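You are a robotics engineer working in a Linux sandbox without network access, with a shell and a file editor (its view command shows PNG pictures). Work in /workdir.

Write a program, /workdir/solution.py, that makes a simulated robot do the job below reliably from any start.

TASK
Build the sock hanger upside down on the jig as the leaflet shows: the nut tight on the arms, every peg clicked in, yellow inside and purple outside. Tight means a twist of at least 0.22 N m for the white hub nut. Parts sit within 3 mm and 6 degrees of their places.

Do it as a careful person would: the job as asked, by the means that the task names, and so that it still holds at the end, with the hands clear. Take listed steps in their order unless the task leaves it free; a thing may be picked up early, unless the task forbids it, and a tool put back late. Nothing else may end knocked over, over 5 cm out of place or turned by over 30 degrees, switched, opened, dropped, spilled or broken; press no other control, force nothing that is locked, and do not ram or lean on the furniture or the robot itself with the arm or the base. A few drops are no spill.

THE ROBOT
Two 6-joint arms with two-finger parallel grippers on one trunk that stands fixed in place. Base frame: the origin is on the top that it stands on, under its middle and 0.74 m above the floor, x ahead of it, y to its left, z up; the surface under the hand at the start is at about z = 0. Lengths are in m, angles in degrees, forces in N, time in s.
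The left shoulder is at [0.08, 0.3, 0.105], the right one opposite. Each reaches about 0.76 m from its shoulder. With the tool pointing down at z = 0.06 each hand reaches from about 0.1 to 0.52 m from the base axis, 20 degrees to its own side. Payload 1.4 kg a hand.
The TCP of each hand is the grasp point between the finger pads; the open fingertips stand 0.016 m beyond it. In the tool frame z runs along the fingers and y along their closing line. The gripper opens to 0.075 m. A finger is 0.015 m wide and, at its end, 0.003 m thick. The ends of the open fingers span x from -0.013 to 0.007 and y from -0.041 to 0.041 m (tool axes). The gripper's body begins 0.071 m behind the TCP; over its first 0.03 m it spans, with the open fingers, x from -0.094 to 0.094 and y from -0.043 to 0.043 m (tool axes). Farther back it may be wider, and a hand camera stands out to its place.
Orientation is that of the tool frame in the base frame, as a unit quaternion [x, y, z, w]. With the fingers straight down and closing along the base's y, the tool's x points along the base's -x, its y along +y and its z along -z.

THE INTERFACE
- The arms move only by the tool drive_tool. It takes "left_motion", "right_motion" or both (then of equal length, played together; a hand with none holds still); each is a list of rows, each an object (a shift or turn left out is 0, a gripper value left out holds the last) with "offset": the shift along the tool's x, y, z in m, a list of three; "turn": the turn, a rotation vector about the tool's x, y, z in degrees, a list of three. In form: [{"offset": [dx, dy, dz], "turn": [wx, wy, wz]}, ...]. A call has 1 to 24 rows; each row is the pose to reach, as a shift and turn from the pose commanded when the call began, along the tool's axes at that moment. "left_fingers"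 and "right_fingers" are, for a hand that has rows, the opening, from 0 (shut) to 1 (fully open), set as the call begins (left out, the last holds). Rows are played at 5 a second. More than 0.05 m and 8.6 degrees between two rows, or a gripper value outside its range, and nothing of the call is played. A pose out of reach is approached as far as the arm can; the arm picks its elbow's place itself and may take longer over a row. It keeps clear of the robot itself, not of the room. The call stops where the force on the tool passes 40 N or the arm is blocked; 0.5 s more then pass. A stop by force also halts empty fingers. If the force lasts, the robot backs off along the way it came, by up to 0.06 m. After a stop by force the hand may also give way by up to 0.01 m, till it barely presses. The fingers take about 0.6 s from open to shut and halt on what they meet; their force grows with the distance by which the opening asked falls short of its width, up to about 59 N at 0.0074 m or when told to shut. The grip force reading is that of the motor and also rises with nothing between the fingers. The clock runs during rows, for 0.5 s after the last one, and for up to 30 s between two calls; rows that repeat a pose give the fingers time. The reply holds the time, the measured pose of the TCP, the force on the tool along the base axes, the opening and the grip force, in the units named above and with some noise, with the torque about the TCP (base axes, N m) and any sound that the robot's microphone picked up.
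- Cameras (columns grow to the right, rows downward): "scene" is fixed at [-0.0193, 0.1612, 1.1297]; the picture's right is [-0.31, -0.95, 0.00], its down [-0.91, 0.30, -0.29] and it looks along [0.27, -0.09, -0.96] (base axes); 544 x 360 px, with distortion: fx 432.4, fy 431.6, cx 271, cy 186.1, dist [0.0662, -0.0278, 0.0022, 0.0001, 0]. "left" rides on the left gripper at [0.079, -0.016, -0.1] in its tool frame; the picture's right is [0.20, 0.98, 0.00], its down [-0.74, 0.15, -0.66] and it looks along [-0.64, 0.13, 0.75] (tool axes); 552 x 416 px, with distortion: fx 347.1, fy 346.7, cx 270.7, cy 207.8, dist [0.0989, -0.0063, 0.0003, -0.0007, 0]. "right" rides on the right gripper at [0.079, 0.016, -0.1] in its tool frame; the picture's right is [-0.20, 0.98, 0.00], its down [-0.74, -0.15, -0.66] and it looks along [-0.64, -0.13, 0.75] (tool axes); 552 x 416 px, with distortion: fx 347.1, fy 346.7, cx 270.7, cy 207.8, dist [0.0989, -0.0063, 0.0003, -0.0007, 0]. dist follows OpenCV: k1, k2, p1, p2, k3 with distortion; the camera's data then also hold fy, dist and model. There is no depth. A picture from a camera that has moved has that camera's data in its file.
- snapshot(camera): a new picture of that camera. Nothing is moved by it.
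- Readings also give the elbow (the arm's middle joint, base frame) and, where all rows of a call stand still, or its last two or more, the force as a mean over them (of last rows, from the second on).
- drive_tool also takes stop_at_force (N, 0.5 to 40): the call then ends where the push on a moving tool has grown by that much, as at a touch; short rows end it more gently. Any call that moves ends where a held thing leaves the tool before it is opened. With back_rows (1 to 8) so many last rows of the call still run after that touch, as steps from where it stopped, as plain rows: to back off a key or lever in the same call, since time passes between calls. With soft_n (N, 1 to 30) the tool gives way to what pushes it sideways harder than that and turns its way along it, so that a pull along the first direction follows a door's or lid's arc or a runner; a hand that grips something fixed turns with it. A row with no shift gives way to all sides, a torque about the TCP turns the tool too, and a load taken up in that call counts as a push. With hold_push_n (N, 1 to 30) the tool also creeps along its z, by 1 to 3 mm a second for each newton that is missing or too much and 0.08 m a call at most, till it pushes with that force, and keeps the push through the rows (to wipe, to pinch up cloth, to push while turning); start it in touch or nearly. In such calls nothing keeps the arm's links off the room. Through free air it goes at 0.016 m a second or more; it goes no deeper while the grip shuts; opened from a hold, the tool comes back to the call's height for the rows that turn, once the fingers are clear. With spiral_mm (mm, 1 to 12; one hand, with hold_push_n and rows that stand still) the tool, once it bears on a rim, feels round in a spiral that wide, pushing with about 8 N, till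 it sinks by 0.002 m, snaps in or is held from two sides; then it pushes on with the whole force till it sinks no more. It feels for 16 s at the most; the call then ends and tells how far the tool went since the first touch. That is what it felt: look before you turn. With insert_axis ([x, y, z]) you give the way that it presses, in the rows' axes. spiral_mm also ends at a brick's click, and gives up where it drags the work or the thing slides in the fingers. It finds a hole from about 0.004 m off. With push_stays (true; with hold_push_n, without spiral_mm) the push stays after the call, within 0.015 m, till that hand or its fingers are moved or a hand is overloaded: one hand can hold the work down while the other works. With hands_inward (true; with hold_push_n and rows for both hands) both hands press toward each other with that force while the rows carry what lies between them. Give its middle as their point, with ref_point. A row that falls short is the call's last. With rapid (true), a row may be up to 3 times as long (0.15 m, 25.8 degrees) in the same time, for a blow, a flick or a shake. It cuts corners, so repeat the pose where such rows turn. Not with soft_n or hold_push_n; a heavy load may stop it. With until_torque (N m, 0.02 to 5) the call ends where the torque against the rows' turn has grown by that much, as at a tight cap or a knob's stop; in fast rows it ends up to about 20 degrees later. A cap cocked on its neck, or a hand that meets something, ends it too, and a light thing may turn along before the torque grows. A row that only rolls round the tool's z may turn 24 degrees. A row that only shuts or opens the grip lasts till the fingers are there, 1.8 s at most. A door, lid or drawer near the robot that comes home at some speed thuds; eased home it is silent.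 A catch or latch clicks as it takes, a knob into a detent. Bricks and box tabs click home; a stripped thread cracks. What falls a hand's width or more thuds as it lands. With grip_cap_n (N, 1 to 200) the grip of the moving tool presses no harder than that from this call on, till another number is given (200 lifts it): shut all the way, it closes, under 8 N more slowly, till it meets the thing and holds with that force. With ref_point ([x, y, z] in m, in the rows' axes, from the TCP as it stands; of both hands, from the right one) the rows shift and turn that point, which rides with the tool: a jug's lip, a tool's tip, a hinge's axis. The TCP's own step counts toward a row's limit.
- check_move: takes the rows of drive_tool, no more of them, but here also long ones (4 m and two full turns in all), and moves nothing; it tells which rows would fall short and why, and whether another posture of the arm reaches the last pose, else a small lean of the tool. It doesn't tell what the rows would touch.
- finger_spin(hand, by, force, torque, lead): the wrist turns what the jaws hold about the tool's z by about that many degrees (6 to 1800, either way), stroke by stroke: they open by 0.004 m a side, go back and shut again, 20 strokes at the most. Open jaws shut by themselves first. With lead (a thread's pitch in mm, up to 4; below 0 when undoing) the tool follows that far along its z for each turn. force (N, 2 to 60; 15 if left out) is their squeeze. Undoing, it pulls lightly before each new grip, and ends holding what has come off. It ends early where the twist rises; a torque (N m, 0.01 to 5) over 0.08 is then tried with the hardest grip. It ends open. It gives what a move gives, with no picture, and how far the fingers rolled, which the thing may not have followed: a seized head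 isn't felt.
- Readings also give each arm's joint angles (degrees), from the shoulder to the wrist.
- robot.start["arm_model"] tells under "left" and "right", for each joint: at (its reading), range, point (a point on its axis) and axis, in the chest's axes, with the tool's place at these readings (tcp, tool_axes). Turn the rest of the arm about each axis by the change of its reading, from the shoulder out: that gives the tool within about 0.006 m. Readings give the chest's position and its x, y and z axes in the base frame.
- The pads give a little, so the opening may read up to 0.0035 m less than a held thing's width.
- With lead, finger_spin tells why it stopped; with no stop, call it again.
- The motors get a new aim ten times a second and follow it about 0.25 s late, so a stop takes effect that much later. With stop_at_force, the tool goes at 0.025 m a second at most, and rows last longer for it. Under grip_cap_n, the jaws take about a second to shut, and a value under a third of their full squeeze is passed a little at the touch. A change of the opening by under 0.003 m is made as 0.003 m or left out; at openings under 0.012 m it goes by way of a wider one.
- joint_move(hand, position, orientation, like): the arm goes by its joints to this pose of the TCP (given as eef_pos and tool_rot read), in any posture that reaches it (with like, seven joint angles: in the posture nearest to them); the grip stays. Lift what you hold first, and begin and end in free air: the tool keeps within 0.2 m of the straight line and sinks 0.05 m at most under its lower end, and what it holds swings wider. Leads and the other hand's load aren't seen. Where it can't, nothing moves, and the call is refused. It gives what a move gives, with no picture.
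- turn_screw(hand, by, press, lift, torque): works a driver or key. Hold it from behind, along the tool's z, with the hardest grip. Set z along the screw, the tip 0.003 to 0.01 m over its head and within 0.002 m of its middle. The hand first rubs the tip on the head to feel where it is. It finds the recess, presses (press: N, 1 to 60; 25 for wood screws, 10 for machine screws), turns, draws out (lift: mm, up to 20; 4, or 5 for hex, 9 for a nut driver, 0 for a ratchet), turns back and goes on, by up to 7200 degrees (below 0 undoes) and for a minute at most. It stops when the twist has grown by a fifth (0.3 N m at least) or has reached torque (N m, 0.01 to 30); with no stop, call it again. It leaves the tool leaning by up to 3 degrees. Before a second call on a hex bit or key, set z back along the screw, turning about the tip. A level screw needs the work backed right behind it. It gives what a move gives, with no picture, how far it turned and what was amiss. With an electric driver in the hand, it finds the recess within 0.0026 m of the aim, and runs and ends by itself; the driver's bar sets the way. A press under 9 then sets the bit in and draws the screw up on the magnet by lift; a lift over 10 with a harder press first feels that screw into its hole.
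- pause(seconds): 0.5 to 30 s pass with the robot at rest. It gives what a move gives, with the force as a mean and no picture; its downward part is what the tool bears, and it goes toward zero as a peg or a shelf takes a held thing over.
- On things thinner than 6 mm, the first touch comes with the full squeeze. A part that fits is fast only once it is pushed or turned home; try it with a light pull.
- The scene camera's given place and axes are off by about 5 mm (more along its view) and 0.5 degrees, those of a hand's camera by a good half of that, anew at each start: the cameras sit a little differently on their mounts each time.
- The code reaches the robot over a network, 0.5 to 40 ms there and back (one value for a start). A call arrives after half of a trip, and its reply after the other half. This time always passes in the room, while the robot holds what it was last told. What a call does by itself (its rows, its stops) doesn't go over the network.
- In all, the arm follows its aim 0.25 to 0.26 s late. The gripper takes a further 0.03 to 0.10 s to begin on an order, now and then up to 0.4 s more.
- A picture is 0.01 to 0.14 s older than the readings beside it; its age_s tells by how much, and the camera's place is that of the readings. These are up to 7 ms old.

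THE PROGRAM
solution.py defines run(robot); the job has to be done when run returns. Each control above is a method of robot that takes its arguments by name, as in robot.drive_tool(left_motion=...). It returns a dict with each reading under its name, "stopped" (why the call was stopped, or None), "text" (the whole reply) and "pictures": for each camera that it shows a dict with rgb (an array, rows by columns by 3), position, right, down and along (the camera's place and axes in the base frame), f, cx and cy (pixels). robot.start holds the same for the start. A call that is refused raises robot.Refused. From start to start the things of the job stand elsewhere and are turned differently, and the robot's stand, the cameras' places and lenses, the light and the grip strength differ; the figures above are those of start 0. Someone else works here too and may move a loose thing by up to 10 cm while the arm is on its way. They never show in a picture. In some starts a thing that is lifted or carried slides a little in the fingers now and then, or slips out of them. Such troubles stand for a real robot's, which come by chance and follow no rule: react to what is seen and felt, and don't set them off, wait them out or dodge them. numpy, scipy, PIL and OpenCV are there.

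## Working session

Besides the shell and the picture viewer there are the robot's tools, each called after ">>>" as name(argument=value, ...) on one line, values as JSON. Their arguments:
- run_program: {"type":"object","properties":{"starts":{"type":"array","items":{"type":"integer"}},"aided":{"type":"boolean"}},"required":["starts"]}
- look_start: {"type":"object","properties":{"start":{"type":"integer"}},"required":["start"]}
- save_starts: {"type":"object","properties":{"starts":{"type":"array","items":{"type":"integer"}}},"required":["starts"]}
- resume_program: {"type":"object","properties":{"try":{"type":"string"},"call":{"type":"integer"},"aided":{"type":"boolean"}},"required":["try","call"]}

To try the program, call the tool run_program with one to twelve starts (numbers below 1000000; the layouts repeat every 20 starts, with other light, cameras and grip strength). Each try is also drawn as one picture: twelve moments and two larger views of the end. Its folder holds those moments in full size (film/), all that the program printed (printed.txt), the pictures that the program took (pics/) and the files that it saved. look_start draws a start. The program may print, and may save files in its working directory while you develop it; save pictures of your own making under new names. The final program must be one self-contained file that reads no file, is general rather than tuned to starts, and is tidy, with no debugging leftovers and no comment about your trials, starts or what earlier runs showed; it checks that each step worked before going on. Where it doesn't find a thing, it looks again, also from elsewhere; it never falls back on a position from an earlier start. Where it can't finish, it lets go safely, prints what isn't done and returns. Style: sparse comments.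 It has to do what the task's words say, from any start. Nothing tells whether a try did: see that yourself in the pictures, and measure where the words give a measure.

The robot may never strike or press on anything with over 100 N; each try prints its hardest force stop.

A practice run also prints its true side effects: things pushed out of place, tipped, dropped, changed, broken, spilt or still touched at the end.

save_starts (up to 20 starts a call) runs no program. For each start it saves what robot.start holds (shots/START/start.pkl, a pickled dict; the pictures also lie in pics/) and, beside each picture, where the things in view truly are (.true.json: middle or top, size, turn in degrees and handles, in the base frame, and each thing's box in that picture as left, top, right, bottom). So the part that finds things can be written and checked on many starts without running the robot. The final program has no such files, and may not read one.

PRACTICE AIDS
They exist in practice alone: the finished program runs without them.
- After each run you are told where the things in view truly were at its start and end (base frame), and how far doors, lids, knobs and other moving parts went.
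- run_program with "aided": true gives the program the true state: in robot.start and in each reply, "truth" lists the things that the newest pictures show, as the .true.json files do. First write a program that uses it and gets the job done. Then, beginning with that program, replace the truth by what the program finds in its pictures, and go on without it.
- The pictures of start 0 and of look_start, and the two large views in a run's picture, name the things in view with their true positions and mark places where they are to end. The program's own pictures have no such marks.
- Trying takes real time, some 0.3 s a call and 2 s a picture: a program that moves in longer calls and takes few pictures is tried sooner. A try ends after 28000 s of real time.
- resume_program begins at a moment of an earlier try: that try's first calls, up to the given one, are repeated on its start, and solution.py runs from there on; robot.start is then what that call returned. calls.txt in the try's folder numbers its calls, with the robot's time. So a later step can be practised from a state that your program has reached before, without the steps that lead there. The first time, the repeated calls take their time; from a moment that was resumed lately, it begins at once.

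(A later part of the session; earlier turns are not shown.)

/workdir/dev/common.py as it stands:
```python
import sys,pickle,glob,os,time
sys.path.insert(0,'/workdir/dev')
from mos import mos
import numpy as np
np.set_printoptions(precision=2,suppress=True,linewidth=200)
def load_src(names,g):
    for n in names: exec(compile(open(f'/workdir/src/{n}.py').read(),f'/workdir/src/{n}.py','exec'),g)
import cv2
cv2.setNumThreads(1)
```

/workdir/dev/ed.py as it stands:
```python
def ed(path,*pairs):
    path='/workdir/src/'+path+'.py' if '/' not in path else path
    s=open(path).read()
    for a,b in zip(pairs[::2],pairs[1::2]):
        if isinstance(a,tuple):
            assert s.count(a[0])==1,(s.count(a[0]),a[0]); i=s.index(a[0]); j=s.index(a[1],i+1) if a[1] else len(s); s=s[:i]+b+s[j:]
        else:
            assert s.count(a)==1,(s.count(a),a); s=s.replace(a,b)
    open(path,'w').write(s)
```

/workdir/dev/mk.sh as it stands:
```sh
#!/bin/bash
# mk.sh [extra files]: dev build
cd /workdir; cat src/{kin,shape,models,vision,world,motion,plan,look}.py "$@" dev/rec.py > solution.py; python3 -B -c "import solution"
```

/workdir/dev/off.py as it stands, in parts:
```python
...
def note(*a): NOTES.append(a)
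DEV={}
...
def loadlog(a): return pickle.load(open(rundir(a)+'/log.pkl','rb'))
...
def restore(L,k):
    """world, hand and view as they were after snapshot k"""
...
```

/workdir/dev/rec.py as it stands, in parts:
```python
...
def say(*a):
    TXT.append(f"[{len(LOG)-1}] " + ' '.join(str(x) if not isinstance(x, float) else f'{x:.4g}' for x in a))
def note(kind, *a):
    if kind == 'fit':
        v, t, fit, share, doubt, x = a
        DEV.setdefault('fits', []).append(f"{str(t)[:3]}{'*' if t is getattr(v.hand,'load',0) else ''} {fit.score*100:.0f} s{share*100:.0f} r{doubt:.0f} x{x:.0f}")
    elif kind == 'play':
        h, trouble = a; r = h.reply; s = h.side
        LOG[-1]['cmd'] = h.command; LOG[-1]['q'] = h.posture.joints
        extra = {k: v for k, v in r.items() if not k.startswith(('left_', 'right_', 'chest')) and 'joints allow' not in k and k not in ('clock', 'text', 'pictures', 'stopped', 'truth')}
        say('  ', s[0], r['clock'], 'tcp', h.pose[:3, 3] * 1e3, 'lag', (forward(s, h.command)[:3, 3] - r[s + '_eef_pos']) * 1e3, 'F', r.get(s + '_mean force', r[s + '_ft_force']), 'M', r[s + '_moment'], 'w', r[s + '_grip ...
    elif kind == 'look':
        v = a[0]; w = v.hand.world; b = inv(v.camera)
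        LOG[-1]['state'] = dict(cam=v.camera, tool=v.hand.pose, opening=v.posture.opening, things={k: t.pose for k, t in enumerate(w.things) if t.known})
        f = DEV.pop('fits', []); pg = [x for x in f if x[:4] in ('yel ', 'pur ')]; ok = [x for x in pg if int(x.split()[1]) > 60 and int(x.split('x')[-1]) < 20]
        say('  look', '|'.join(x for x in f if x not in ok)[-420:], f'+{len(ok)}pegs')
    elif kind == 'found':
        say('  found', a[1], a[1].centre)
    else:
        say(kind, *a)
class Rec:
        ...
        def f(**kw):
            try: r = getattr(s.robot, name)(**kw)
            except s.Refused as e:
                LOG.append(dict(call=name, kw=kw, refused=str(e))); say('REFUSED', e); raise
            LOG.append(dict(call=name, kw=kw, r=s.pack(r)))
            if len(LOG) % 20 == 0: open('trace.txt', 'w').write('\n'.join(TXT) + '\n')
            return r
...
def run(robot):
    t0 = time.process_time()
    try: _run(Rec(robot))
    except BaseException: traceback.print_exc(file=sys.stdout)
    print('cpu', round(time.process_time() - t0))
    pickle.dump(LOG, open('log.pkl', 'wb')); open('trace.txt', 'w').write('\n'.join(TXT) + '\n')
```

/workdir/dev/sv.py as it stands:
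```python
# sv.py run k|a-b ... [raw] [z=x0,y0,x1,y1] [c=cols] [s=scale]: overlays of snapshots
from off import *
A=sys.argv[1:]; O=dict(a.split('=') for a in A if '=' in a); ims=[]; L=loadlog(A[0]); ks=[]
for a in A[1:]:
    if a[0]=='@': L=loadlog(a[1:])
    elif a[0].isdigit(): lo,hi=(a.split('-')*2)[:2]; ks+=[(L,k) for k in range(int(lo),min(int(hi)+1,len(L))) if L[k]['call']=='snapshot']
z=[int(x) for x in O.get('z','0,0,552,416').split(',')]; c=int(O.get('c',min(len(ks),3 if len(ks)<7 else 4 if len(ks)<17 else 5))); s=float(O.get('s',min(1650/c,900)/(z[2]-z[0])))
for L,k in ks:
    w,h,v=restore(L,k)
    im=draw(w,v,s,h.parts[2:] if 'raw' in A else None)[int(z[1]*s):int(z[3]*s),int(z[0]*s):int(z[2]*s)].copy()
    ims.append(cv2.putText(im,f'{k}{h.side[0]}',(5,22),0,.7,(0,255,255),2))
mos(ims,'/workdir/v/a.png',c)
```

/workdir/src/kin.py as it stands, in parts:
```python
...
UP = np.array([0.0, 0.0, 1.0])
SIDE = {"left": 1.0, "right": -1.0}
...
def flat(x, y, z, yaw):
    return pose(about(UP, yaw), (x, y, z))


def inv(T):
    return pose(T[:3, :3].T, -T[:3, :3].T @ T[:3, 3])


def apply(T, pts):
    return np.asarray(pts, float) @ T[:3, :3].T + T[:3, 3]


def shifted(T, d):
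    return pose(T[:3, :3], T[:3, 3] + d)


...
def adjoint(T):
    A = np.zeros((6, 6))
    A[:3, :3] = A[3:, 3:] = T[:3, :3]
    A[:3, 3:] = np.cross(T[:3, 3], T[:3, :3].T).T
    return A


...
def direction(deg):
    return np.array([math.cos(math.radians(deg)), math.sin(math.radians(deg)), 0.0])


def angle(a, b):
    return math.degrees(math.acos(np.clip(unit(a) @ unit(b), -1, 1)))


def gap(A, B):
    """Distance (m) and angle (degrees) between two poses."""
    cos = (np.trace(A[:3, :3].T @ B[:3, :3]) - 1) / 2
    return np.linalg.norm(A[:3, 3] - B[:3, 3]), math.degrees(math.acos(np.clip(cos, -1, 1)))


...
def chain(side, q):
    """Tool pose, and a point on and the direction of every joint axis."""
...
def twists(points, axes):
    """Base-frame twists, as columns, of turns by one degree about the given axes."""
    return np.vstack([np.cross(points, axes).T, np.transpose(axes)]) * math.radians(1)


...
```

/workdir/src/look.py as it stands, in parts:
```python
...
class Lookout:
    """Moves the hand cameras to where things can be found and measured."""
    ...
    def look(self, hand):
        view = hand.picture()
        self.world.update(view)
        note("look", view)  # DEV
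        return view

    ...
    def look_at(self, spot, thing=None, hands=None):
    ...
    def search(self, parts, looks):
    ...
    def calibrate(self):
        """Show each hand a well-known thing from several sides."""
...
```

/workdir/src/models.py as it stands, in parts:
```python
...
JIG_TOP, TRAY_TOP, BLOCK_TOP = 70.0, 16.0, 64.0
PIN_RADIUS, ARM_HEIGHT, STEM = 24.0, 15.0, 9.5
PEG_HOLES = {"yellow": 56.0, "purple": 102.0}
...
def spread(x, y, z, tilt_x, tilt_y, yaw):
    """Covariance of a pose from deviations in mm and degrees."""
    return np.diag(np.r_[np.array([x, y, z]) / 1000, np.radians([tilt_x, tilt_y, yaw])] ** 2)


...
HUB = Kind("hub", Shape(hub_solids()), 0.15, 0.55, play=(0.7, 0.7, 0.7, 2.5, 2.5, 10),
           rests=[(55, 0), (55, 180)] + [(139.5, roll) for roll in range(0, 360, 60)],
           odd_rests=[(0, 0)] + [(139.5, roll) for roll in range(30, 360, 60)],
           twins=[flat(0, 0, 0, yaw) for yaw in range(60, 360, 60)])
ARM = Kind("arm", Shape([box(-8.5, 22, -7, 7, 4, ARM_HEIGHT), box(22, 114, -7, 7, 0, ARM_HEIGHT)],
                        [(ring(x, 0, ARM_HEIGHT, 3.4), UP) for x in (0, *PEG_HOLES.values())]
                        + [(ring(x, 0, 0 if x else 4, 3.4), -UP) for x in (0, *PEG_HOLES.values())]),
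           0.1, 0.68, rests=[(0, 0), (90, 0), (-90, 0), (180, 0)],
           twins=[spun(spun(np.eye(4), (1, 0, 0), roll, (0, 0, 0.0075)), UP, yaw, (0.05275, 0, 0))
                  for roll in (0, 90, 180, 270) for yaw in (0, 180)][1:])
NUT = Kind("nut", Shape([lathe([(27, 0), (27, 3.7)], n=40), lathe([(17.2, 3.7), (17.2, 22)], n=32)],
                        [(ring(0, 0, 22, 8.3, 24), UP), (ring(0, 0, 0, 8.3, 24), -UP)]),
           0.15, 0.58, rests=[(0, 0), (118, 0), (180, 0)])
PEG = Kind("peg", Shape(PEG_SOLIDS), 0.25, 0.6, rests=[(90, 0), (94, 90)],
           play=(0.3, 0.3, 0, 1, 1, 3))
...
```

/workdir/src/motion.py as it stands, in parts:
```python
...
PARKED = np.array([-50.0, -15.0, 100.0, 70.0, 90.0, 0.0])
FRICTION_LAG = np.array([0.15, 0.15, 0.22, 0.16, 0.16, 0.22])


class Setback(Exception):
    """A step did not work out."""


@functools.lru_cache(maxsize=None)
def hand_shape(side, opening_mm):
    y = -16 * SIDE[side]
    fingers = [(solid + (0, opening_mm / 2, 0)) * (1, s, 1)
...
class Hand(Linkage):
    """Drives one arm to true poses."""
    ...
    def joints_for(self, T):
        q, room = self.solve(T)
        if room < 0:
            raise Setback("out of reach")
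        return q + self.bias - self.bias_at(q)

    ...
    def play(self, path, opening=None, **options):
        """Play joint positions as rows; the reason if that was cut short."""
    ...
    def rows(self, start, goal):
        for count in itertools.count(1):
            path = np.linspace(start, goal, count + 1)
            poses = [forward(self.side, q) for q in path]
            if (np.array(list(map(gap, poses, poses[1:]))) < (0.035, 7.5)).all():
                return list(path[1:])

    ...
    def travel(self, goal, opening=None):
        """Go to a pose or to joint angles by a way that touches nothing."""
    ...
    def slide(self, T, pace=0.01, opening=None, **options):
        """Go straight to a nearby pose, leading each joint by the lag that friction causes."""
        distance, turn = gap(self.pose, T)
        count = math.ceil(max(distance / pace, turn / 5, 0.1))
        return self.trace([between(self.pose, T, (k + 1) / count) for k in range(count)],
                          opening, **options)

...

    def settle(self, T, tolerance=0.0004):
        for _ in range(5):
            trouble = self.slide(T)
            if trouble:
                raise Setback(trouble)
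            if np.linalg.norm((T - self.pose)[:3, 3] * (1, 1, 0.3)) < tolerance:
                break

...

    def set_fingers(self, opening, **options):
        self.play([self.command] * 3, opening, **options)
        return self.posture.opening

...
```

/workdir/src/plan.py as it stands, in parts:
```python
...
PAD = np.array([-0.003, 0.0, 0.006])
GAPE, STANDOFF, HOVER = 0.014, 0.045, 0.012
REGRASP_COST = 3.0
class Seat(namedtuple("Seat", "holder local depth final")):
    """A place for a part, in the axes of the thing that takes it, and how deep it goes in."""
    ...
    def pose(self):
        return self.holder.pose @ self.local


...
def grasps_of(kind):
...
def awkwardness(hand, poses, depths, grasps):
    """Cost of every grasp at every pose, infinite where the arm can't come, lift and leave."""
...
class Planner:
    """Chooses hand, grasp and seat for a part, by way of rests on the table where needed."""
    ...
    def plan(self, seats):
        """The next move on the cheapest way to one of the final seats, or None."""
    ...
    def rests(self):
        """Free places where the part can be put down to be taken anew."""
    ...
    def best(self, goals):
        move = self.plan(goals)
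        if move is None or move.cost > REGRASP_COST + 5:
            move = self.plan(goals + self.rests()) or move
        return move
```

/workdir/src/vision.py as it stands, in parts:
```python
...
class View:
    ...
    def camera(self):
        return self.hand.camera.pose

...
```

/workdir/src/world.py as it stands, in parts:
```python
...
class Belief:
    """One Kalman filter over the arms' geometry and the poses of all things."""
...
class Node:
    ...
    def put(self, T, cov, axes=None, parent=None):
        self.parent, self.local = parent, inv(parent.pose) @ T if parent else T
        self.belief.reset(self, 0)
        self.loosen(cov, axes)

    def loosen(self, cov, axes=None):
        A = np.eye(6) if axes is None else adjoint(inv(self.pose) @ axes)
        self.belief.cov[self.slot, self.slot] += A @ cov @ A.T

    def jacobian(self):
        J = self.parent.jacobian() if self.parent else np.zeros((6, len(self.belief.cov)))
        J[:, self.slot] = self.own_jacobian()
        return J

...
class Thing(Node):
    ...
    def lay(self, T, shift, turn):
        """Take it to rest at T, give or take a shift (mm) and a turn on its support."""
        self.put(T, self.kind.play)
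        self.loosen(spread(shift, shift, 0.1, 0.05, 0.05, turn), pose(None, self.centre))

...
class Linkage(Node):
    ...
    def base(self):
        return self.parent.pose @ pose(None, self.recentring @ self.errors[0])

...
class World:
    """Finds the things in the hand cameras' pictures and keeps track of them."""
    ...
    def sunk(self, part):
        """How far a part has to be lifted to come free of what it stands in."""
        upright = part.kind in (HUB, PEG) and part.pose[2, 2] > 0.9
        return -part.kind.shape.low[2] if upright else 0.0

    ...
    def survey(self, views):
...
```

>>> run_program(starts=[5], aided=true)

```text
start 5: the program ran to its end; ended at 77 s after 67 calls; force stops 0; side effects: none; picture: runs/011_start5/film.png
truly, at the start (base frame, m): hanger hub middle [0.395, -0.145, 0.056], turned -90.0 degrees; hanger arm middle [0.134, 0.287, 0.008], turned -96.0 degrees; hanger arm middle [0.105, 0.43, 0.008], turned 164.0 degrees; hanger arm middle [0.456, 0.228, 0.008], turned 80.0 degrees; hanger arm middle [0.492, 0.422, 0.008], turned -166.0 degrees; hanger arm middle [0.39, 0.458, 0.008], turned -94.0 degrees; white hub nut middle [0.439, -0.283, 0.011], turned 136.0 degrees; yellow hanger peg middle [0.225, -0.19, 0.037], turned -90.0 degrees; yellow hanger peg middle [0.177, -0.24, 0.037], turned -90.0 degrees; yellow hanger peg middle [0.225, -0.29, 0.037], turned -90.0 degrees; yellow hanger peg middle [0.273, -0.19, 0.037], turned -90.0 degrees; yellow hanger peg middle [0.273, -0.24, 0.037], turned -90.0 degrees; purple hanger peg middle [0.177, -0.19, 0.037], turned -90.0 degrees; purple hanger peg middle [0.177, -0.29, 0.037], turned -90.0 degrees; purple hanger peg middle [0.225,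 -0.14, 0.037], turned -90.0 degrees; purple hanger peg middle [0.225, -0.24, 0.037], turned -90.0 degrees
truly, at the end (base frame, m): hanger hub middle [0.395, -0.145, 0.056], turned -90.0 degrees; hanger arm middle [0.134, 0.287, 0.008], turned -96.0 degrees; hanger arm middle [0.105, 0.43, 0.008], turned 164.0 degrees; hanger arm middle [0.456, 0.228, 0.008], turned 80.0 degrees; hanger arm middle [0.492, 0.422, 0.008], turned -166.0 degrees; hanger arm middle [0.39, 0.458, 0.008], turned -94.0 degrees; white hub nut middle [0.439, -0.283, 0.011], turned 136.0 degrees; yellow hanger peg middle [0.225, -0.19, 0.037], turned -90.0 degrees; yellow hanger peg middle [0.177, -0.24, 0.037], turned -90.0 degrees; yellow hanger peg middle [0.225, -0.29, 0.037], turned -90.0 degrees; yellow hanger peg middle [0.273, -0.19, 0.037], turned -90.0 degrees; yellow hanger peg middle [0.273, -0.24, 0.037], turned -90.0 degrees; purple hanger peg middle [0.177, -0.19, 0.037], turned -90.0 degrees; purple hanger peg middle [0.177, -0.29, 0.037], turned -90.0 degrees; purple hanger peg middle [0.225, -0.14, 0.037], turned -90.0 degrees; purple hanger peg middle [0.225, -0.24, 0.037], turned -90.0 degrees
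cpu 0
```

```bash
cd /workdir && sed -i "s/'joints allow' not in k and/'joints allow' not in k and/" dev/rec.py && cut -c1-150 runs/011_start5/trace.txt | sed -n 8,52p; cat > dev/k3.py <<'E'
from off import *
L=loadlog(sys.argv[1]); X=[];Y=[]
for e in L:
    if 'cmd' in e:
        s='right' if 'right_motion' in e['kw'] else 'left'; r=e['r']; T,p,a=chain(s,e['q']); J=twists(p-T[:3,3],a)/math.radians(1)
        X.append(e['cmd']-e['q']); Y.append(-J.T@np.r_[r.get(s+'_mean force',r[s+'_ft_force']),r[s+'_moment']])
X=np.array(X);Y=np.array(Y)
for j in range(6):
    k=np.polyfit(X[:,j],Y[:,j],1); print(j,k,'Nm/rad',k[0]*57.3,'res',np.std(Y[:,j]-np.polyval(k,X[:,j])),'range',X[:,j].min(),X[:,j].max())
for x,y in list(zip(X,Y))[12:32]: print(x,y)
E
python3 dev/k3.py 5
```

```text
[9]    r 10.7 tcp [ 279.68 -549.45   25.37] lag [-0.16  0.03 -2.06] F [0.3, -0.3, 0.8] M [0.0, 0.01, 0.01] w 0 44.8  
[10]    r 11.6 tcp [ 279.96 -549.25   22.24] lag [-0.25  0.06 -1.85] F [0.2, -0.7, -0.5] M [-0.01, 0.07, 0.01] w 0 44.3  
[11]    r 12.5 tcp [ 278.95 -548.54   18.87] lag [ 0.49 -0.93 -1.55] F [-0.9, 0.8, 0.0] M [-0.03, -0.01, 0.02] w 0 45  
[12]    r 13.5 tcp [ 279.9  -549.23   16.87] lag [-0.46 -0.19 -2.55] F [0.8, 0.0, -0.3] M [0.01, 0.0, 0.01] w 0 44.8  
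[13]    r 14.4 tcp [ 279.53 -549.42   15.19] lag [-0.81 -0.61 -3.84] F [0.3, -0.4, 2.5] M [-0.03, -0.02, 0.0] w 0 44.6  
[14]    r 15.3 tcp [ 279.84 -549.11   15.05] lag [-0.37 -0.29 -6.74] F [1.0, -1.2, 3.6] M [0.06, 0.02, -0.04] w 0 44.3  
[15]    r 16.3 tcp [ 279.75 -549.32   14.84] lag [-0.5  -0.29 -9.54] F [-0.2, 0.3, 5.6] M [0.01, -0.01, 0.0] w 0 44.3  
[16]    r 17.4 tcp [ 279.67 -549.45   14.66] lag [ -1.04  -0.62 -12.34] F [0.7, 0.1, 7.1] M [-0.01, 0.0, 0.03] w 0 44.8  
[17]    r 18.6 tcp [ 279.69 -549.47   14.45] lag [ -0.92  -0.51 -15.13] F [1.2, -1.5, 8.6] M [0.03, -0.06, 0.0] w 0 43.7  
[18]    r 19.7 tcp [ 279.54 -549.63   14.14] lag [ -0.61  -0.2  -17.83] F [2.2, 0.7, 10.8] M [-0.03, 0.0, -0.01] w 0 44.9  
[19]    r 20.8 tcp [ 279.76 -549.64   14.07] lag [ -0.52   0.11 -20.72] F [2.0, -1.9, 12.7] M [-0.01, -0.05, -0.03] w 0 44.5  
[20]    r 22.2 tcp [ 279.63 -549.83   13.77] lag [ -0.76  -0.03 -23.43] F [1.4, -1.1, 13.8] M [-0.05, -0.01, 0.01] w 0 44.3  
[21]    r 23.5 tcp [ 279.89 -549.55   13.61] lag [ -1.04  -0.25 -26.22] F [1.3, -2.7, 16.3] M [0.04, -0.07, 0.05] w 0 44.5  
[22]    r 24.6 tcp [ 280.16 -549.25   13.55] lag [  0.45   0.95 -26.22] F [-1.22, -0.07, 15.07] M [0.0, -0.12, 0.02] w 0 44.2  
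[23]    r 25.8 tcp [ 279.3  -550.06   13.56] lag [ -2.24  -1.34 -26.22] F [1.62, -0.12, 14.3] M [-0.03, -0.06, 0.0] w 0 44.4  
[24]    r 26.9 tcp [ 279.44 -549.88   13.39] lag [ -1.02   1.02 -28.75] F [-1.0, 0.4, 16.13] M [-0.04, -0.05, 0.05] w 0 44.8  
[25]    r 28.1 tcp [ 279.62 -549.58   13.53] lag [ -0.07  -1.01 -23.39] F [0.73, -0.58, 12.67] M [0.04, 0.01, 0.04] w 0 43.8  
[26]    r 29.2 tcp [ 279.37 -549.45   13.2 ] lag [ -2.64   1.83 -27.42] F [-0.11, 0.09, 15.93] M [-0.08, -0.1, 0.01] w 0 44.8  
[27]    r 30.3 tcp [ 279.6  -549.39   13.44] lag [  1.16  -2.73 -24.4 ] F [-0.92, 1.0, 12.29] M [-0.04, -0.02, 0.03] w 0 44.4  
[28]    r 31.4 tcp [ 279.33 -549.35   13.34] lag [ -4.77   4.16 -24.7 ] F [-0.25, 0.02, 13.3] M [-0.06, -0.08, -0.01] w 0 45.1  
[29]    r 32.6 tcp [ 279.64 -549.82   13.41] lag [  3.52  -4.6  -27.09] F [-1.71, 2.02, 13.59] M [0.04, 0.01, -0.06] w 0 44.4  
[30]    r 33.7 tcp [ 278.85 -550.2    13.67] lag [ -4.4   -3.48 -26.14] F [0.05, 1.27, 13.27] M [-0.01, -0.15, -0.03] w 0 44.7  
[31]    r 34.9 tcp [ 280.27 -549.02   13.53] lag [  2.83   2.97 -26.1 ] F [-1.39, -0.42, 13.49] M [-0.07, -0.01, 0.0] w 0 44.7  
[32]    r 36 tcp [ 280.06 -549.16   13.43] lag [  0.04   0.43 -26.05] F [-0.51, -0.18, 13.7] M [0.04, -0.02, 0.06] w 0 44.7  
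[33]    r 37.1 tcp [ 279.19 -549.75   13.42] lag [ -1.38  -0.98 -26.  ] F [-0.84, 1.62, 12.77] M [0.06, -0.01, -0.02] w 0 44.1  
[33] clock: 37.1
left_eef_pos: [0.396, 0.2961, 0.1097]
left_tool_rot: [0.0, 1.0, -0.003, -0.014]
left_ft_force: [1.0, 0.5, -0.3]
left_mean force: [0.24, 0.32, -0.1]
left_moment: [-0.02, 0.01, 0.01]
left_gripper_width: 0.075
left_grip_force: 0.0
left_joint angles: [0.4, 25.8, 0.0, 76.6, 79.2, 89.6, 0.4]
left_elbow: [0.1949, 0.2991, 0.3431]
right_eef_pos: [0.2778, -0.5517, 0.0143]
right_tool_rot: [0.401, 0.916, -0.005, 0.008]
right_ft_force: [-0.6, 0.5, 12.9]
right_mean force: [-0.84, 1.62, 12.77]
right_moment: [0.06, -0.01, -0.02]
right_gripper_width: 0.0
right_grip_force: 44.1
right_joint angles: [-48.8, 25.9, 0.0, 98.0, 55.0, 90.2, -1.5]
right_elbow: [0.1489, -0.4022, 0.3417]
right joints allow a turn about the tool's z of: [120.0, -120.0]
0 [ 0.41 -0.01] Nm/rad 23.44472847594698 res 0.1976151200415976 range -0.36725830097261536 0.37991900327759964
1 [1.43 0.12] Nm/rad 82.09686834931837 res 0.5670988312665672 range -0.475557372495814 4.061265903784253
2 [ 1.31 -0.05] Nm/rad 75.08178387756588 res 0.5939587619856724 range -0.3172952894295804 2.343699797804163
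3 [ 0.14 -0.  ] Nm/rad 8.101371204854836 res 0.3642488077009848 range -5.373087766120662 0.4274275838671855
4 [ 0.11 -0.01] Nm/rad 6.316246368501395 res 0.08061982003609493 range -1.3723635755310823 1.9610153105540604
5 [ 0.09 -0.  ] Nm/rad 4.99328860917423 res 0.03647203363303175 range -0.7737044460239408 0.6276464055253065
[ 0.11  0.98  0.25 -0.7   0.35 -0.15] [ 0.05  1.21  1.16  0.17  0.01 -0.04]
[-0.02  1.21  0.59 -1.24  0.23  0.22] [-0.02  1.72  0.98 -0.32  0.01  0.  ]
[-0.09  1.45  0.92 -1.78  0.26  0.18] [-0.23  2.26  1.53 -0.19  0.08  0.01]
[-0.03  1.69  1.23 -2.32  0.26 -0.08] [0.03 2.88 2.33 0.12 0.04 0.01]
[ 0.05  1.96  1.5  -2.82  0.24 -0.27] [-0.7   3.49  2.44 -0.2   0.31 -0.1 ]
[ 0.08  2.2   1.85 -3.39  0.24 -0.07] [-0.06  4.26  3.43  0.18  0.05 -0.04]
[-0.02  2.45  2.15 -3.92  0.24  0.26] [-0.12  4.52  3.32 -0.1   0.    0.  ]
[-0.07  2.8   2.32 -4.35  0.25  0.25] [ 0.21  5.38  4.16  0.05 -0.08  0.09]
[ 0.14  2.77  2.34 -4.39 -0.05  0.05] [ 0.3   4.73  2.79 -0.72 -0.11  0.07]
[-0.32  2.83  2.28 -4.31  0.33  0.26] [-0.38  4.64  3.25 -0.24  0.19 -0.05]
[ 0.13  3.3   2.27 -4.3   0.35  0.25] [ 0.11  5.03  2.92 -0.82 -0.09  0.08]
[ 0.03  2.35  2.24 -4.3   0.35  0.15] [-0.1   4.01  2.75 -0.33  0.03  0.04]
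[-0.01  3.11  2.31 -3.87  0.27  0.15] [-0.    5.09  3.22 -0.53 -0.01  0.02]
[ 0.01  3.17  1.3  -3.85  0.36  0.15] [-0.02  3.76  2.03 -0.76 -0.03  0.04]
[-0.02  2.97  2.02 -2.63  0.28  0.15] [ 0.07  4.24  2.65 -0.48 -0.03  0.  ]
[ 0.1   3.1   1.9  -5.37  0.37  0.15] [ 0.05  3.98  1.78 -1.21  0.01 -0.06]
[ 0.01  3.04  2.02 -4.08  1.96  0.05] [-0.26  4.18  2.42 -0.64  0.22 -0.06]
[-0.02  3.09  1.92 -3.95 -1.37  0.26] [ 0.44  4.23  2.53 -0.62 -0.27  0.06]
[ 0.06  3.08  1.91 -3.95  0.14  0.46] [ 0.11  4.25  2.62 -0.6  -0.05  0.09]
[ 0.07  3.09  1.9  -3.96  0.63 -0.34] [-0.12  3.8   1.9  -0.97  0.1  -0.04]
```

```bash
cd /workdir && grep '^\[' runs/011_start5/trace.txt | cut -c1-250 | sed -n 43,56p
```

```text
[44]    r 50 tcp [ 359.25 -579.48   22.56] lag [ 1.04 -1.62 -0.8 ] F [-0.8, 1.9, 0.7] M [-0.01, 0.03, -0.03] w 0 44.1  
[45]    r 51 tcp [ 359.95 -579.76   20.01] lag [-0.66  0.23 -3.02] F [1.6, 0.0, 1.1] M [0.02, 0.01, -0.04] w 0 44.1  
[46]    r 51.9 tcp [ 359.94 -580.08   19.5 ] lag [-1.26 -0.1  -5.52] F [-1.4, 1.0, 3.1] M [0.01, -0.03, -0.01] w 0 44.5  
[47]    r 52.8 tcp [ 360.17 -580.06   19.15] lag [-1.4   0.08 -8.12] F [-1.5, 1.3, 3.3] M [0.03, 0.05, 0.02] w 0 45  
[48]    r 53.8 tcp [ 359.87 -580.38   18.8 ] lag [ -1.24   0.23 -10.81] F [-1.5, 1.0, 7.1] M [0.1, 0.05, -0.04] w 0 44  
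[49]    r 54.9 tcp [ 360.16 -580.     18.65] lag [ -0.77   0.69 -13.61] F [-0.3, 1.8, 9.7] M [0.09, 0.12, -0.01] w 0 44.6  
[50]    r 56 tcp [ 359.93 -580.22   18.53] lag [ -1.35   0.06 -16.5 ] F [-1.4, 1.4, 10.4] M [0.12, 0.08, -0.05] w 0 44.8  
[51]    r 57.2 tcp [ 359.76 -580.35   18.12] lag [ -0.91   0.51 -19.09] F [-2.6, 2.6, 13.2] M [0.16, 0.11, -0.04] w 0 44.2  
[52]    r 58.5 tcp [ 360.   -579.76   18.04] lag [ -0.81   0.28 -21.99] F [-3.1, 2.6, 13.3] M [0.21, 0.11, 0.04] w 0 44.5  
[53]    r 59.8 tcp [ 359.85 -580.22   17.72] lag [ -0.91   0.54 -24.69] F [-7.6, 8.3, 13.9] M [0.05, 0.06, -0.06] w 0 44.1  
[54]    r 61.2 tcp [ 359.77 -579.98   17.77] lag [ -0.64   0.45 -27.77] F [-4.5, 4.7, 17.0] M [0.16, 0.11, 0.02] w 0 44.6  
[55]    r 62.3 tcp [ 360.08 -579.31   17.57] lag [  1.02   1.87 -27.57] F [-8.3, 6.11, 14.62] M [0.13, 0.04, 0.01] w 0 44.3  
[56]    r 63.4 tcp [ 359.43 -580.35   17.48] lag [ -2.61  -1.55 -27.47] F [-4.7, 5.05, 15.6] M [0.1, 0.1, 0.03] w 0 44.8  
[57]    r 64.6 tcp [ 359.58 -579.83   17.23] lag [ -1.37   0.84 -30.58] F [-7.84, 6.92, 16.65] M [0.09, 0.03, 0.0] w 0 44.4  
```

```bash
cd /workdir && cat > src/task.py <<'E'


# ----------------------------------------------------------------- the job

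GRIP_PLAY = spread(0.6, 0.3, 0.6, 1, 2, 1)
SEAT_PLAY = {HUB: spread(0.4, 0.4, 0.1, 0.2, 0.2, 1), ARM: spread(0.4, 0.4, 0.1, 0.4, 0.2, 1.5),
             NUT: spread(0.3, 0.3, 3, 1, 1, 1), PEG: spread(0.3, 0.3, 0.2, 1, 1, 3)}
PECKS = [(0, 0), (0, 0)] + [(r * math.cos(2.4 * k), r * math.sin(2.4 * k))
                            for k, r in enumerate(np.linspace(0.0008, 0.003, 12))]


class Builder:
    def __init__(self, robot):
        self.world = World(Belief())
        self.hands = left, right = [Hand(robot, self.world, side) for side in SIDE]
        left.other, right.other = right, left
        self.lookout = Lookout(self.world, self.hands)
        self.seats = {}

    def sight(self, hand, thing, spot=None, tries=3):
        """Measure a thing with this hand's camera."""
        for _ in range(tries):
            view = self.lookout.look_at(thing.centre if spot is None else spot, thing, [hand])
            if not thing.known:
                break
            if view and thing.seen_in is view:
                return
        raise Setback(f"the {thing} is not seen where it was")

    def pick(self, part, hand, grasp):
        world, planned = self.world, part.pose

        def tool(back):
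            if not part.known or (np.array(gap(part.pose, planned)) > (0.012, 8)).any():
                raise Stale(f"the {part} lies otherwise than thought")
            return part.pose @ grasp.tool @ pose(None, (0, 0, -back))

        opening = min(grasp.width + GAPE, 0.075)
        if not part.parent or part.seen_in is None or part.seen_in.hand is not hand:
            self.sight(hand, part)
        hand.travel(tool(0.03), opening)
        self.lookout.look(hand)
        hand.settle(tool(0.018), 0.001)
        self.lookout.look(hand)
        hand.slide(tool(0), 0.005)
        hand.settle(tool(0), 0.0007)
        if gap(hand.pose, tool(0))[0] > 0.004:
            raise Setback(f"the fingers did not get round the {part}")
        rise = world.sunk(part) + HOVER
        hand.set_fingers(grasp.width + 0.004)
        width = hand.set_fingers(0.0, rows=5)
        note("gripped", part, width, grasp.width, gap(hand.pose, tool(0)))  # DEV
        if not -0.005 < width - grasp.width < 0.003:
            raise Setback(f"the grip on the {part} failed")
        world.former_places.append(part.centre)
        part.hand_to(hand)
        part.loosen(GRIP_PLAY, hand.pose)
        hand.load, part.mounted = part, False
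        self.carry(hand, shifted(hand.pose, UP * rise))
        self.lookout.look(hand)

    def carry(self, hand, T):
        trouble = hand.slide(T, 0.005)
        if trouble:
            raise Setback(trouble)

    def set_down(self, part, hand, seat):
        def tool(height, aside=(0, 0)):
            return shifted(seat.pose, (*aside, height)) @ inv(part.local)

        def miss():
            return (inv(seat.pose) @ part.pose)[:3, 3]

        hand.travel(tool(seat.depth + HOVER))
        self.lookout.look(hand)
        for aside in PECKS:
            hand.settle(tool(seat.depth + 0.004, aside), 0.001)
            self.lookout.look(hand)
            hand.settle(tool(seat.depth + 0.002, aside))
            note("above", miss() * 1000)  # DEV
            hand.slide(tool(0, aside), 0.003)
            hand.push(tool(0, aside), part.pose[:3, 3], [1, 2, 3, 3, 1, 1])
            note("down", miss() * 1000)  # DEV
            self.lookout.look(hand)
            note("down", miss() * 1000)  # DEV
            if miss()[2] < max(seat.depth - 0.004, 0.003) or not seat.depth:
                break
            self.carry(hand, shifted(hand.pose, UP * 0.004))
        else:
            raise Setback(f"the {part} does not go in")
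        if part.kind is PEG and seat.final:
            for force in (6, 10, 15, 20, 25, 30):
                hand.push(tool(0), part.pose[:3, 3], [force] * 2)
                note("press", force, miss() * 1000)  # DEV
            hand.push(tool(0), part.pose[:3, 3], [20, 10, 3, 1, 1])
            self.lookout.look(hand)
            note("down", miss() * 1000)  # DEV
        self.release(hand, seat.holder)
        note("seated", part, miss() * 1000, gap(seat.pose, part.pose))  # DEV
        if seat.depth:
            part.put(seat.pose, SEAT_PLAY[part.kind], parent=seat.holder)
            part.mounted = seat.final
            self.seats[part] = seat
        else:
            part.lay(seat.pose, 4, 4)
        self.lookout.look(hand)

    def release(self, hand, holder):
        part, hand.load = hand.load, None
        part.hand_to(holder)
        part.loosen(spread(1, 1, 1, 2, 2, 2))
        hand.set_fingers(hand.posture.opening + GAPE)
        self.carry(hand, hand.pose @ pose(None, (0, 0, -0.03)))
        self.lookout.look(hand)

    def install(self, part, goals):
        shunned = []
        for _ in range(6):
            move = Planner(self.hands, part, shunned).best(goals)
            if move is None:
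                raise Setback(f"the {part} can't be reached")
            note("move", part, move)  # DEV
            try:
                self.pick(part, move.hand, move.grasp)
            except Stale as stale:
                note("stale", stale)  # DEV
                continue
            self.set_down(part, move.hand, move.seat)
            if part.mounted:
                return

    def install_all(self, parts, places):
        """Fill each place, a list of equally good seats, with one of the parts."""
        while True:
            free = [part for part in parts if not part.mounted]
            empty = [place for place in places if not any(
                part.mounted and self.seats[part] is seat for part in parts for seat in place)]
            if not empty:
                return
            self.lookout.search(free, 8)
            free = [part for part in free if part.known]
            if not free:
                raise Setback(f"the {parts[0]} was not found")
            self.install(*next_pair(self.hands, free, empty))

    def build(self):
        world = self.world
        self.lookout.survey()
        self.lookout.calibrate()
        top = JIG_TOP / 1000
        self.install_all([world.hub], [[Seat(world.jig, flat(0, 0, top, yaw), 0.058, True)
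                                        for yaw in (0, 180)]])
        self.install_all(world.arms, [
            [Seat(world.hub, flat(*direction(yaw) * PIN_RADIUS / 1000, yaw), 0.009, True)]
            for yaw in range(0, 360, 60)])
        for colour, x in PEG_HOLES.items():
            self.install_all([peg for peg in world.pegs if peg.colour == colour], [
                [Seat(arm, flat(x / 1000, 0, ARM_HEIGHT / 1000, yaw), STEM / 1000, True)
                 for yaw in (0, 180)] for arm in world.arms])


def run(robot):
    builder = Builder(robot)
    DEV["builder"] = builder  # DEV
    builder.build()
E
cd dev && python3 - <<'E'
from ed import ed
ed('world','''    def loosen(self, cov, axes=None):''','''    def hand_to(self, parent):
        """Let it ride on another parent from where it is."""
        T, cov = self.pose, self.belief.cov
        H = adjoint(inv(T)) @ (self.jacobian() - parent.jacobian())
        cov[self.slot] = H @ cov
        cov[:, self.slot] = cov @ H.T
        self.parent, self.local = parent, inv(parent.pose) @ T

    def loosen(self, cov, axes=None):''')
ed('motion','''    """A step did not work out."""
''','''    """A step did not work out."""


class Stale(Setback):
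    """A plan no longer fits what is seen."""
''','''    def settle(self''','''    def strain(self, q, point, force, torque=(0, 0, 0)):
        """How far the command has to lie beyond q for the soft joints to push at a point."""
        _, points, axes = chain(self.side, q + self.bias)
        J = twists(apply(self.base, points) - point, axes @ self.base[:3, :3].T)
        return COMPLIANCE * np.degrees(J.T @ np.r_[force, torque])

    def push(self, T, point, forces):
        """Hold the tool at T and press straight down at a point with each force in turn."""
        q, path = self.joints_for(T), [self.command]
        for force in forces:
            path += self.rows(path[-1], q + self.strain(q, point, -force * UP))
        return self.play(path[1:])

    def settle(self''','''    def set_fingers(self, opening, **options):
        self.play([self.command] * 3, opening, **options)''','''    def set_fingers(self, opening, rows=2, **options):
        self.play([self.command] * rows, opening, **options)''','''FRICTION_LAG = np.array([0.15, 0.15, 0.22, 0.16, 0.16, 0.22])
''','''FRICTION_LAG = np.array([0.15, 0.15, 0.22, 0.16, 0.16, 0.22])
COMPLIANCE = np.array([0.74, 0.77, 0.74, 6.2, 7.0, 6.0])  # degrees per N m
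''')
open('/workdir/src/plan.py','a').write('''

def next_pair(hands, parts, places):
    """Match parts to places, and return the match for the place that is hardest to reach."""
    world, grasps = hands[0].world, grasps_of(parts[0].kind)
    picks = np.array([awkwardness(hand, [part.pose for part in parts],
                                  [world.sunk(part) for part in parts], grasps) for hand in hands])
    picks += [grasp.cost for grasp in grasps]
    puts = np.array([[awkwardness(hand, [seat.pose for seat in place],
                                  [seat.depth for seat in place], grasps).min(0)
                      for place in places] for hand in hands])
    hardness = puts.min((0, 2)).clip(0, 20)
    apart = picks.min((0, 2)).clip(0, 20)[:, None] + hardness + REGRASP_COST
    costs = np.minimum((picks[:, :, None] + puts[:, None]).min((0, 3)), apart)
    costs += 0.01 * np.outer(picks.min((0, 2)).clip(0, 20), hardness)
    p, s = max(zip(*linear_sum_assignment(costs)), key=lambda pair: hardness[pair[1]])
    return parts[p], places[s]
''')
ed('/workdir/dev/rec.py','''    elif kind == 'found':''','''    elif kind == 'move':
        p, m = a; say('MOVE', p, p.centre, m.hand.side, 'cost', float(m.cost), 'w', m.grasp.width, 'at', apply(m.grasp.tool, PAD) * 1e3, 'lean', round(angle((p.pose @ m.grasp.tool)[:3, 2], -UP)), round(angle((m.seat.pose @ m.grasp.tool)[:3, 2], -UP)), 'to', m.seat.pose[:3, 3], 'tilt', round(angle(p.pose[:3, 2], UP)), round(angle(m.seat.pose[:3, 2], UP)), m.seat.final, 'cpu', round(time.process_time()))
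    elif kind == 'found':''',"things={k: t.pose for k, t in enumerate(w.things) if t.known})","things={k: t.pose for k, t in enumerate(w.things) if t.known}, hands=[(h.errors.copy(), h.parent.local, h.camera.local) for h in sorted((v.hand, v.hand.other), key=lambda h: h.side)])")
E
cd .. && dev/mk.sh src/task.py && cat > dev/p1.py <<'E'
from off import *
L=loadlog('010:19'); k=max(i for i,e in enumerate(L) if 'state' in e); w,h,v=restore(L,k); H=sorted([h,h.other],key=lambda h:h.side)
for kind in (HUB,ARM,NUT,PEG): t=time.time(); print(kind.name,len(grasps_of(kind)),time.time()-t)
w.hub.put(w.jig.pose@flat(0,0,.07,0),spread(1,1,1,1,1,1))
places=[[Seat(w.hub, flat(*direction(yaw) * PIN_RADIUS / 1000, yaw), 0.009, True)] for yaw in range(0, 360, 60)]
p,pl=next_pair(H,w.arms,places)
for p in w.arms:
    t=time.time(); m=Planner(H,p).best(pl); print(p.centre,m and (m.hand.side,m.cost,m.seat.final),time.time()-t)
for r in (0,2,3):
  for yaw in (0,90,180,270):
    w.hub.lay(flat(.3,-.55,0,yaw)@HUB.rests[r],1,1)
    t=time.time(); m=Planner(H,w.hub).best([Seat(w.jig, flat(0, 0, .07, yaw), 0.058, True) for yaw in (0, 180)]); print(r,yaw,m and (m.hand.side,m.cost,m.seat.final,m.grasp.width),time.time()-t)
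E
OMP_NUM_THREADS=1 python3 dev/p1.py
```

```text
hub 489 0.2223045825958252
arm 253 0.054094552993774414
nut 672 0.15062737464904785
peg 76 0.010699987411499023
[0.56 0.12 0.01] ('left', np.float32(8.9137945), False) 0.4175548553466797
[0.31 0.17 0.01] None 0.32366371154785156
[0.29 0.41 0.01] ('left', np.float32(2.5432625), True) 0.00965738296508789
[0.21 0.27 0.01] ('left', np.float32(6.3855247), False) 0.6400196552276611
[0.57 0.34 0.01] None 0.2483818531036377
[0.46 0.27 0.01] ('left', np.float32(6.4360895), False) 0.2760305404663086
0 0 ('right', np.float32(3.9315205), True, 0.0155) 0.009079694747924805
0 90 ('right', np.float32(5.0829415), True, 0.0155) 0.009073019027709961
0 180 ('right', np.float32(4.2149405), True, 0.0155) 0.009432315826416016
0 270 ('right', np.float32(2.8984458), True, 0.0155) 0.009022712707519531
2 0 ('right', np.float32(17.88739), False, 0.012) 1.382960319519043
2 90 ('right', np.float32(18.05258), False, 0.012) 1.3832802772521973
2 180 ('right', np.float32(10.653864), False, 0.0111) 1.3967840671539307
2 270 ('right', np.float32(10.762989), False, 0.0111) 1.235316276550293
3 0 ('right', np.float32(16.797962), False, 0.012) 1.7670567035675049
3 90 ('right', np.float32(16.61219), False, 0.012) 2.179628849029541
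3 180 ('right', np.float32(12.446562), False, 0.0111) 1.316995620727539
3 270 ('right', np.float32(12.020243), False, 0.0111) 1.261420488357544
```

>>> run_program(starts=[2,5], aided=true)

```text
start 2: the program ran to its end; ended at 134 s after 72 calls; force stops 0; side effects: none; picture: runs/012_start2/film.png
truly, at the start (base frame, m): hanger hub middle [0.495, -0.245, 0.056], turned -90.0 degrees; hanger arm middle [0.245, 0.248, 0.008], turned 80.0 degrees; hanger arm middle [0.215, 0.014, 0.008], turned -140.0 degrees; hanger arm middle [0.438, 0.224, 0.008], turned 135.0 degrees; hanger arm middle [0.353, 0.213, 0.008], turned 80.0 degrees; hanger arm middle [0.443, 0.415, 0.008], turned 16.0 degrees; hanger arm middle [0.573, 0.316, 0.008], turned -111.0 degrees; white hub nut middle [0.459, -0.44, 0.011], turned 70.0 degrees; yellow hanger peg middle [0.277, -0.24, 0.037], turned -90.0 degrees; yellow hanger peg middle [0.325, -0.29, 0.037], turned -90.0 degrees; yellow hanger peg middle [0.277, -0.34, 0.037], turned -90.0 degrees; yellow hanger peg middle [0.325, -0.39, 0.037], turned -90.0 degrees; yellow hanger peg middle [0.373, -0.29, 0.037], turned -90.0 degrees; yellow hanger peg middle [0.373, -0.34, 0.037], turned -90.0 degrees; purple hanger peg middle [0.277, -0.29, 0.037], turned -90.0 degrees; purple hanger peg middle [0.277, -0.39, 0.037], turned -90.0 degrees
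truly, at the end (base frame, m): hanger arm middle [0.245, 0.248, 0.008], turned 80.0 degrees; hanger arm middle [0.215, 0.014, 0.008], turned -140.0 degrees; hanger arm middle [0.438, 0.224, 0.008], turned 135.0 degrees; hanger arm middle [0.353, 0.213, 0.008], turned 80.0 degrees; hanger arm middle [0.443, 0.415, 0.008], turned 16.0 degrees; hanger arm middle [0.573, 0.316, 0.008], turned -111.0 degrees; white hub nut middle [0.459, -0.44, 0.011], turned 70.0 degrees; yellow hanger peg middle [0.277, -0.24, 0.037], turned -90.0 degrees; yellow hanger peg middle [0.325, -0.29, 0.037], turned -90.0 degrees; yellow hanger peg middle [0.277, -0.34, 0.037], turned -90.0 degrees; yellow hanger peg middle [0.325, -0.39, 0.037], turned -90.0 degrees; yellow hanger peg middle [0.373, -0.29, 0.037], turned -90.0 degrees; yellow hanger peg middle [0.373, -0.34, 0.037], turned -90.0 degrees; purple hanger peg middle [0.277, -0.29, 0.037], turned -90.0 degrees; purple hanger peg middle [0.277, -0.39, 0.037], turned -90.0 degrees; purple hanger peg middle [0.325, -0.24, 0.037], turned -90.0 degrees
Traceback (most recent call last):
  File "solution.py", line 1957, in run
    try: _run(Rec(robot))
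         ~~~~^^^^^^^^^^^^
  File "solution.py", line 1909, in run
    builder.build()
    ~~~~~~~~~~~~~^^
  File "solution.py", line 1895, in build
    self.install_all([world.hub], [[Seat(world.jig, flat(0, 0, top, yaw), 0.058, True)
    ~~~~~~~~~~~~~~~~^^^^^^^^^^^^^^^^^^^^^^^^^^^^^^^^^^^^^^^^^^^^^^^^^^^^^^^^^^^^^^^^^^
  File "solution.py", line 1888, in install_all
    self.install(*next_pair(self.hands, free, empty))
    ~~~~~~~~~~~~^^^^^^^^^^^^^^^^^^^^^^^^^^^^^^^^^^^^^
  File "solution.py", line 1868, in install
    self.pick(part, move.hand, move.grasp)
    ~~~~~~~~~^^^^^^^^^^^^^^^^^^^^^^^^^^^^^
  File "solution.py", line 1784, in pick
    self.sight(hand, part)
    ~~~~~~~~~~^^^^^^^^^^^^
  File "solution.py", line 1772, in sight
    raise Setback(f"the {thing} is not seen where it was")
<run_path>.Setback: the hub is not seen where it was
cpu 36

start 5: the program ran to its end; ended at 133 s after 72 calls; force stops 0; side effects: none; picture: runs/012_start5/film.png
truly, at the start (base frame, m): hanger hub middle [0.395, -0.145, 0.056], turned -90.0 degrees; hanger arm middle [0.134, 0.287, 0.008], turned -96.0 degrees; hanger arm middle [0.105, 0.43, 0.008], turned 164.0 degrees; hanger arm middle [0.456, 0.228, 0.008], turned 80.0 degrees; hanger arm middle [0.492, 0.422, 0.008], turned -166.0 degrees; hanger arm middle [0.39, 0.458, 0.008], turned -94.0 degrees; white hub nut middle [0.439, -0.283, 0.011], turned 136.0 degrees; yellow hanger peg middle [0.225, -0.19, 0.037], turned -90.0 degrees; yellow hanger peg middle [0.177, -0.24, 0.037], turned -90.0 degrees; yellow hanger peg middle [0.225, -0.29, 0.037], turned -90.0 degrees; yellow hanger peg middle [0.273, -0.19, 0.037], turned -90.0 degrees; yellow hanger peg middle [0.273, -0.24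, 0.037], turned -90.0 degrees; purple hanger peg middle [0.177, -0.19, 0.037], turned -90.0 degrees; purple hanger peg middle [0.177, -0.29, 0.037], turned -90.0 degrees; purple hanger peg middle [0.225, -0.14, 0.037], turned -90.0 degrees; purple hanger peg middle [0.225, -0.24, 0.037], turned -90.0 degrees
truly, at the end (base frame, m): hanger hub middle [0.395, -0.145, 0.056], turned -90.0 degrees; hanger arm middle [0.134, 0.287, 0.008], turned -96.0 degrees; hanger arm middle [0.105, 0.43, 0.008], turned 164.0 degrees; hanger arm middle [0.262, 0.397, 0.008], turned -163.0 degrees; hanger arm middle [0.492, 0.422, 0.008], turned -166.0 degrees; hanger arm middle [0.345, 0.407, 0.008], turned -94.0 degrees; white hub nut middle [0.439, -0.283, 0.011], turned 136.0 degrees; yellow hanger peg middle [0.177, -0.14, 0.037], turned -90.0 degrees; yellow hanger peg middle [0.225, -0.19, 0.037], turned -90.0 degrees; yellow hanger peg middle [0.177, -0.24, 0.037], turned -90.0 degrees; yellow hanger peg middle [0.225, -0.29, 0.037], turned -90.0 degrees; yellow hanger peg middle [0.273, -0.19, 0.037], turned -90.0 degrees; yellow hanger peg middle [0.273, -0.24, 0.037], turned -90.0 degrees; purple hanger peg middle [0.177, -0.19, 0.037], turned -90.0 degrees; purple hanger peg middle [0.177, -0.29, 0.037], turned -90.0 degrees; purple hanger peg middle [0.225, -0.14, 0.037], turned -90.0 degrees
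Traceback (most recent call last):
  File "solution.py", line 1957, in run
    try: _run(Rec(robot))
         ~~~~^^^^^^^^^^^^
  File "solution.py", line 1909, in run
    builder.build()
    ~~~~~~~~~~~~~^^
  File "solution.py", line 1895, in build
    self.install_all([world.hub], [[Seat(world.jig, flat(0, 0, top, yaw), 0.058, True)
    ~~~~~~~~~~~~~~~~^^^^^^^^^^^^^^^^^^^^^^^^^^^^^^^^^^^^^^^^^^^^^^^^^^^^^^^^^^^^^^^^^^
  File "solution.py", line 1888, in install_all
    self.install(*next_pair(self.hands, free, empty))
    ~~~~~~~~~~~~^^^^^^^^^^^^^^^^^^^^^^^^^^^^^^^^^^^^^
  File "solution.py", line 1868, in install
    self.pick(part, move.hand, move.grasp)
    ~~~~~~~~~^^^^^^^^^^^^^^^^^^^^^^^^^^^^^
  File "solution.py", line 1784, in pick
    self.sight(hand, part)
    ~~~~~~~~~~^^^^^^^^^^^^
  File "solution.py", line 1772, in sight
    raise Setback(f"the {thing} is not seen where it was")
<run_path>.Setback: the hub is not seen where it was
cpu 33
```

```bash
cd /workdir && python3 - <<'E'
import sys; sys.path.insert(0,'dev')
from ed import ed
ed('/workdir/dev/rec.py',"except BaseException: traceback.print_exc(file=sys.stdout)","except BaseException as e: say(traceback.format_exc()); print('EXC', repr(e), [f.name for f in traceback.extract_tb(e.__traceback__)][-3:])")
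E
for s in 2 5; do grep -E 'look|found|MOVE|search|gone' runs/012_start$s/trace.txt | sed -E 's/(yel|pur) [^|]*\|?//g' | cut -c1-200 | tail -18; done; python3 dev/sv.py 2 47-72
```

```text
[50]   found arm [0.44 0.42 0.01]
[50]   found arm [0.57 0.32 0.01]
[50]   found arm [0.35 0.21 0.01]
[50]   found arm [0.21 0.01 0.01]
[50]   found arm [0.24 0.25 0.01]
[50]   found nut [ 0.46 -0.44  0.01]
[50]   found hub [ 0.5  -0.24  0.06]
[53]   look arm 88 s69 r5 x5|arm 94 s97 r4 x2|arm 95 s77 r3 x3 +0pegs
[55]   look arm 94 s100 r4 x0|arm 94 s77 r3 x1 +0pegs
[57]   look jig 94 s67 r4 x3|arm 96 s89 r3 x6|arm 96 s88 r3 x1 +0pegs
[59]   look arm 94 s64 r4 x0|arm 91 s100 r3 x1|arm 93 s100 r3 x1 +0pegs
[61]   look arm 95 s93 r4 x1|arm 96 s59 r3 x2|lea 81 s30 r14 x1 +0pegs
[64]   look nut 85 s100 r5 x0|tra 99 s37 r5 x1|
[66]   look hub 70 s78 r4 x2|nut 90 s100 r3 x8 +2pegs
[68]   look jig 94 s52 r3 x3|arm 92 s76 r3 x1|blo 82 s29 r4 x0|hub 64 s74 r3 x3|tra 100 s37 r4 x0|lea 72 s50 r10 x3 +7pegs
[70]   look nut 79 s100 r4 x7|
[72]   look nut 65 s100 r4 x3|
[72] MOVE hub [ 0.5  -0.24  0.06] right cost 2.076 w 0.0155 at [ 0.  0. 28.] lean 20 20 to [0.39 0.   0.07] tilt 0 0 True cpu 36
[50]   found arm [0.5  0.42 0.01]
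[50]   found hub [ 0.4  -0.15  0.06]
[50]   found arm [0.13 0.29 0.01]
[50]   found arm [0.26 0.4  0.01]
[50]   found nut [ 0.44 -0.28  0.01]
[53]   look arm 90 s64 r6 x4|arm 90 s87 r4 x3 +0pegs
[55]   look arm 92 s100 r4 x2|arm 95 s83 r3 x2 +0pegs
[57]   look jig 99 s30 r3 x2|arm 85 s43 r4 x8|arm 88 s100 r3 x2|arm 97 s67 r3 x1 +0pegs
[59]   look arm 81 s48 r5 x3|arm 96 s100 r3 x7 +0pegs
[61]   found arm [0.35 0.41 0.01]
[61]   found arm [0.11 0.43 0.01]
[61]   look arm 90 s91 r4 x3|arm 0 s89 r3 x0|arm 0 s89 r3 x0|arm 95 s85 r60 x1|arm 78 s100 r60 x0 +0pegs
[64]   look blo 81 s38 r7 x2|hub 67 s100 r5 x2|nut 65 s55 r3 x1|tra 98 s57 r5 x0|
[66]   look jig 94 s52 r4 x1|blo 69 s27 r5 x1|hub 58 s79 r3 x2 +2pegs
[68]   look jig 93 s39 r4 x2|
[70]   look jig 91 s26 r5 x5|blo 82 s33 r5 x2|hub 69 s86 r3 x2|lea 84 s35 r15 x3 +3pegs
[72]   look blo 78 s31 r5 x3|hub 58 s74 r3 x3|nut 74 s90 r3 x0|
[72] MOVE hub [ 0.4  -0.15  0.06] right cost 2.193 w 0.0155 at [ 0.  0. 28.] lean 20 20 to [0.29 0.1  0.07] tilt 0 0 True cpu 33
```

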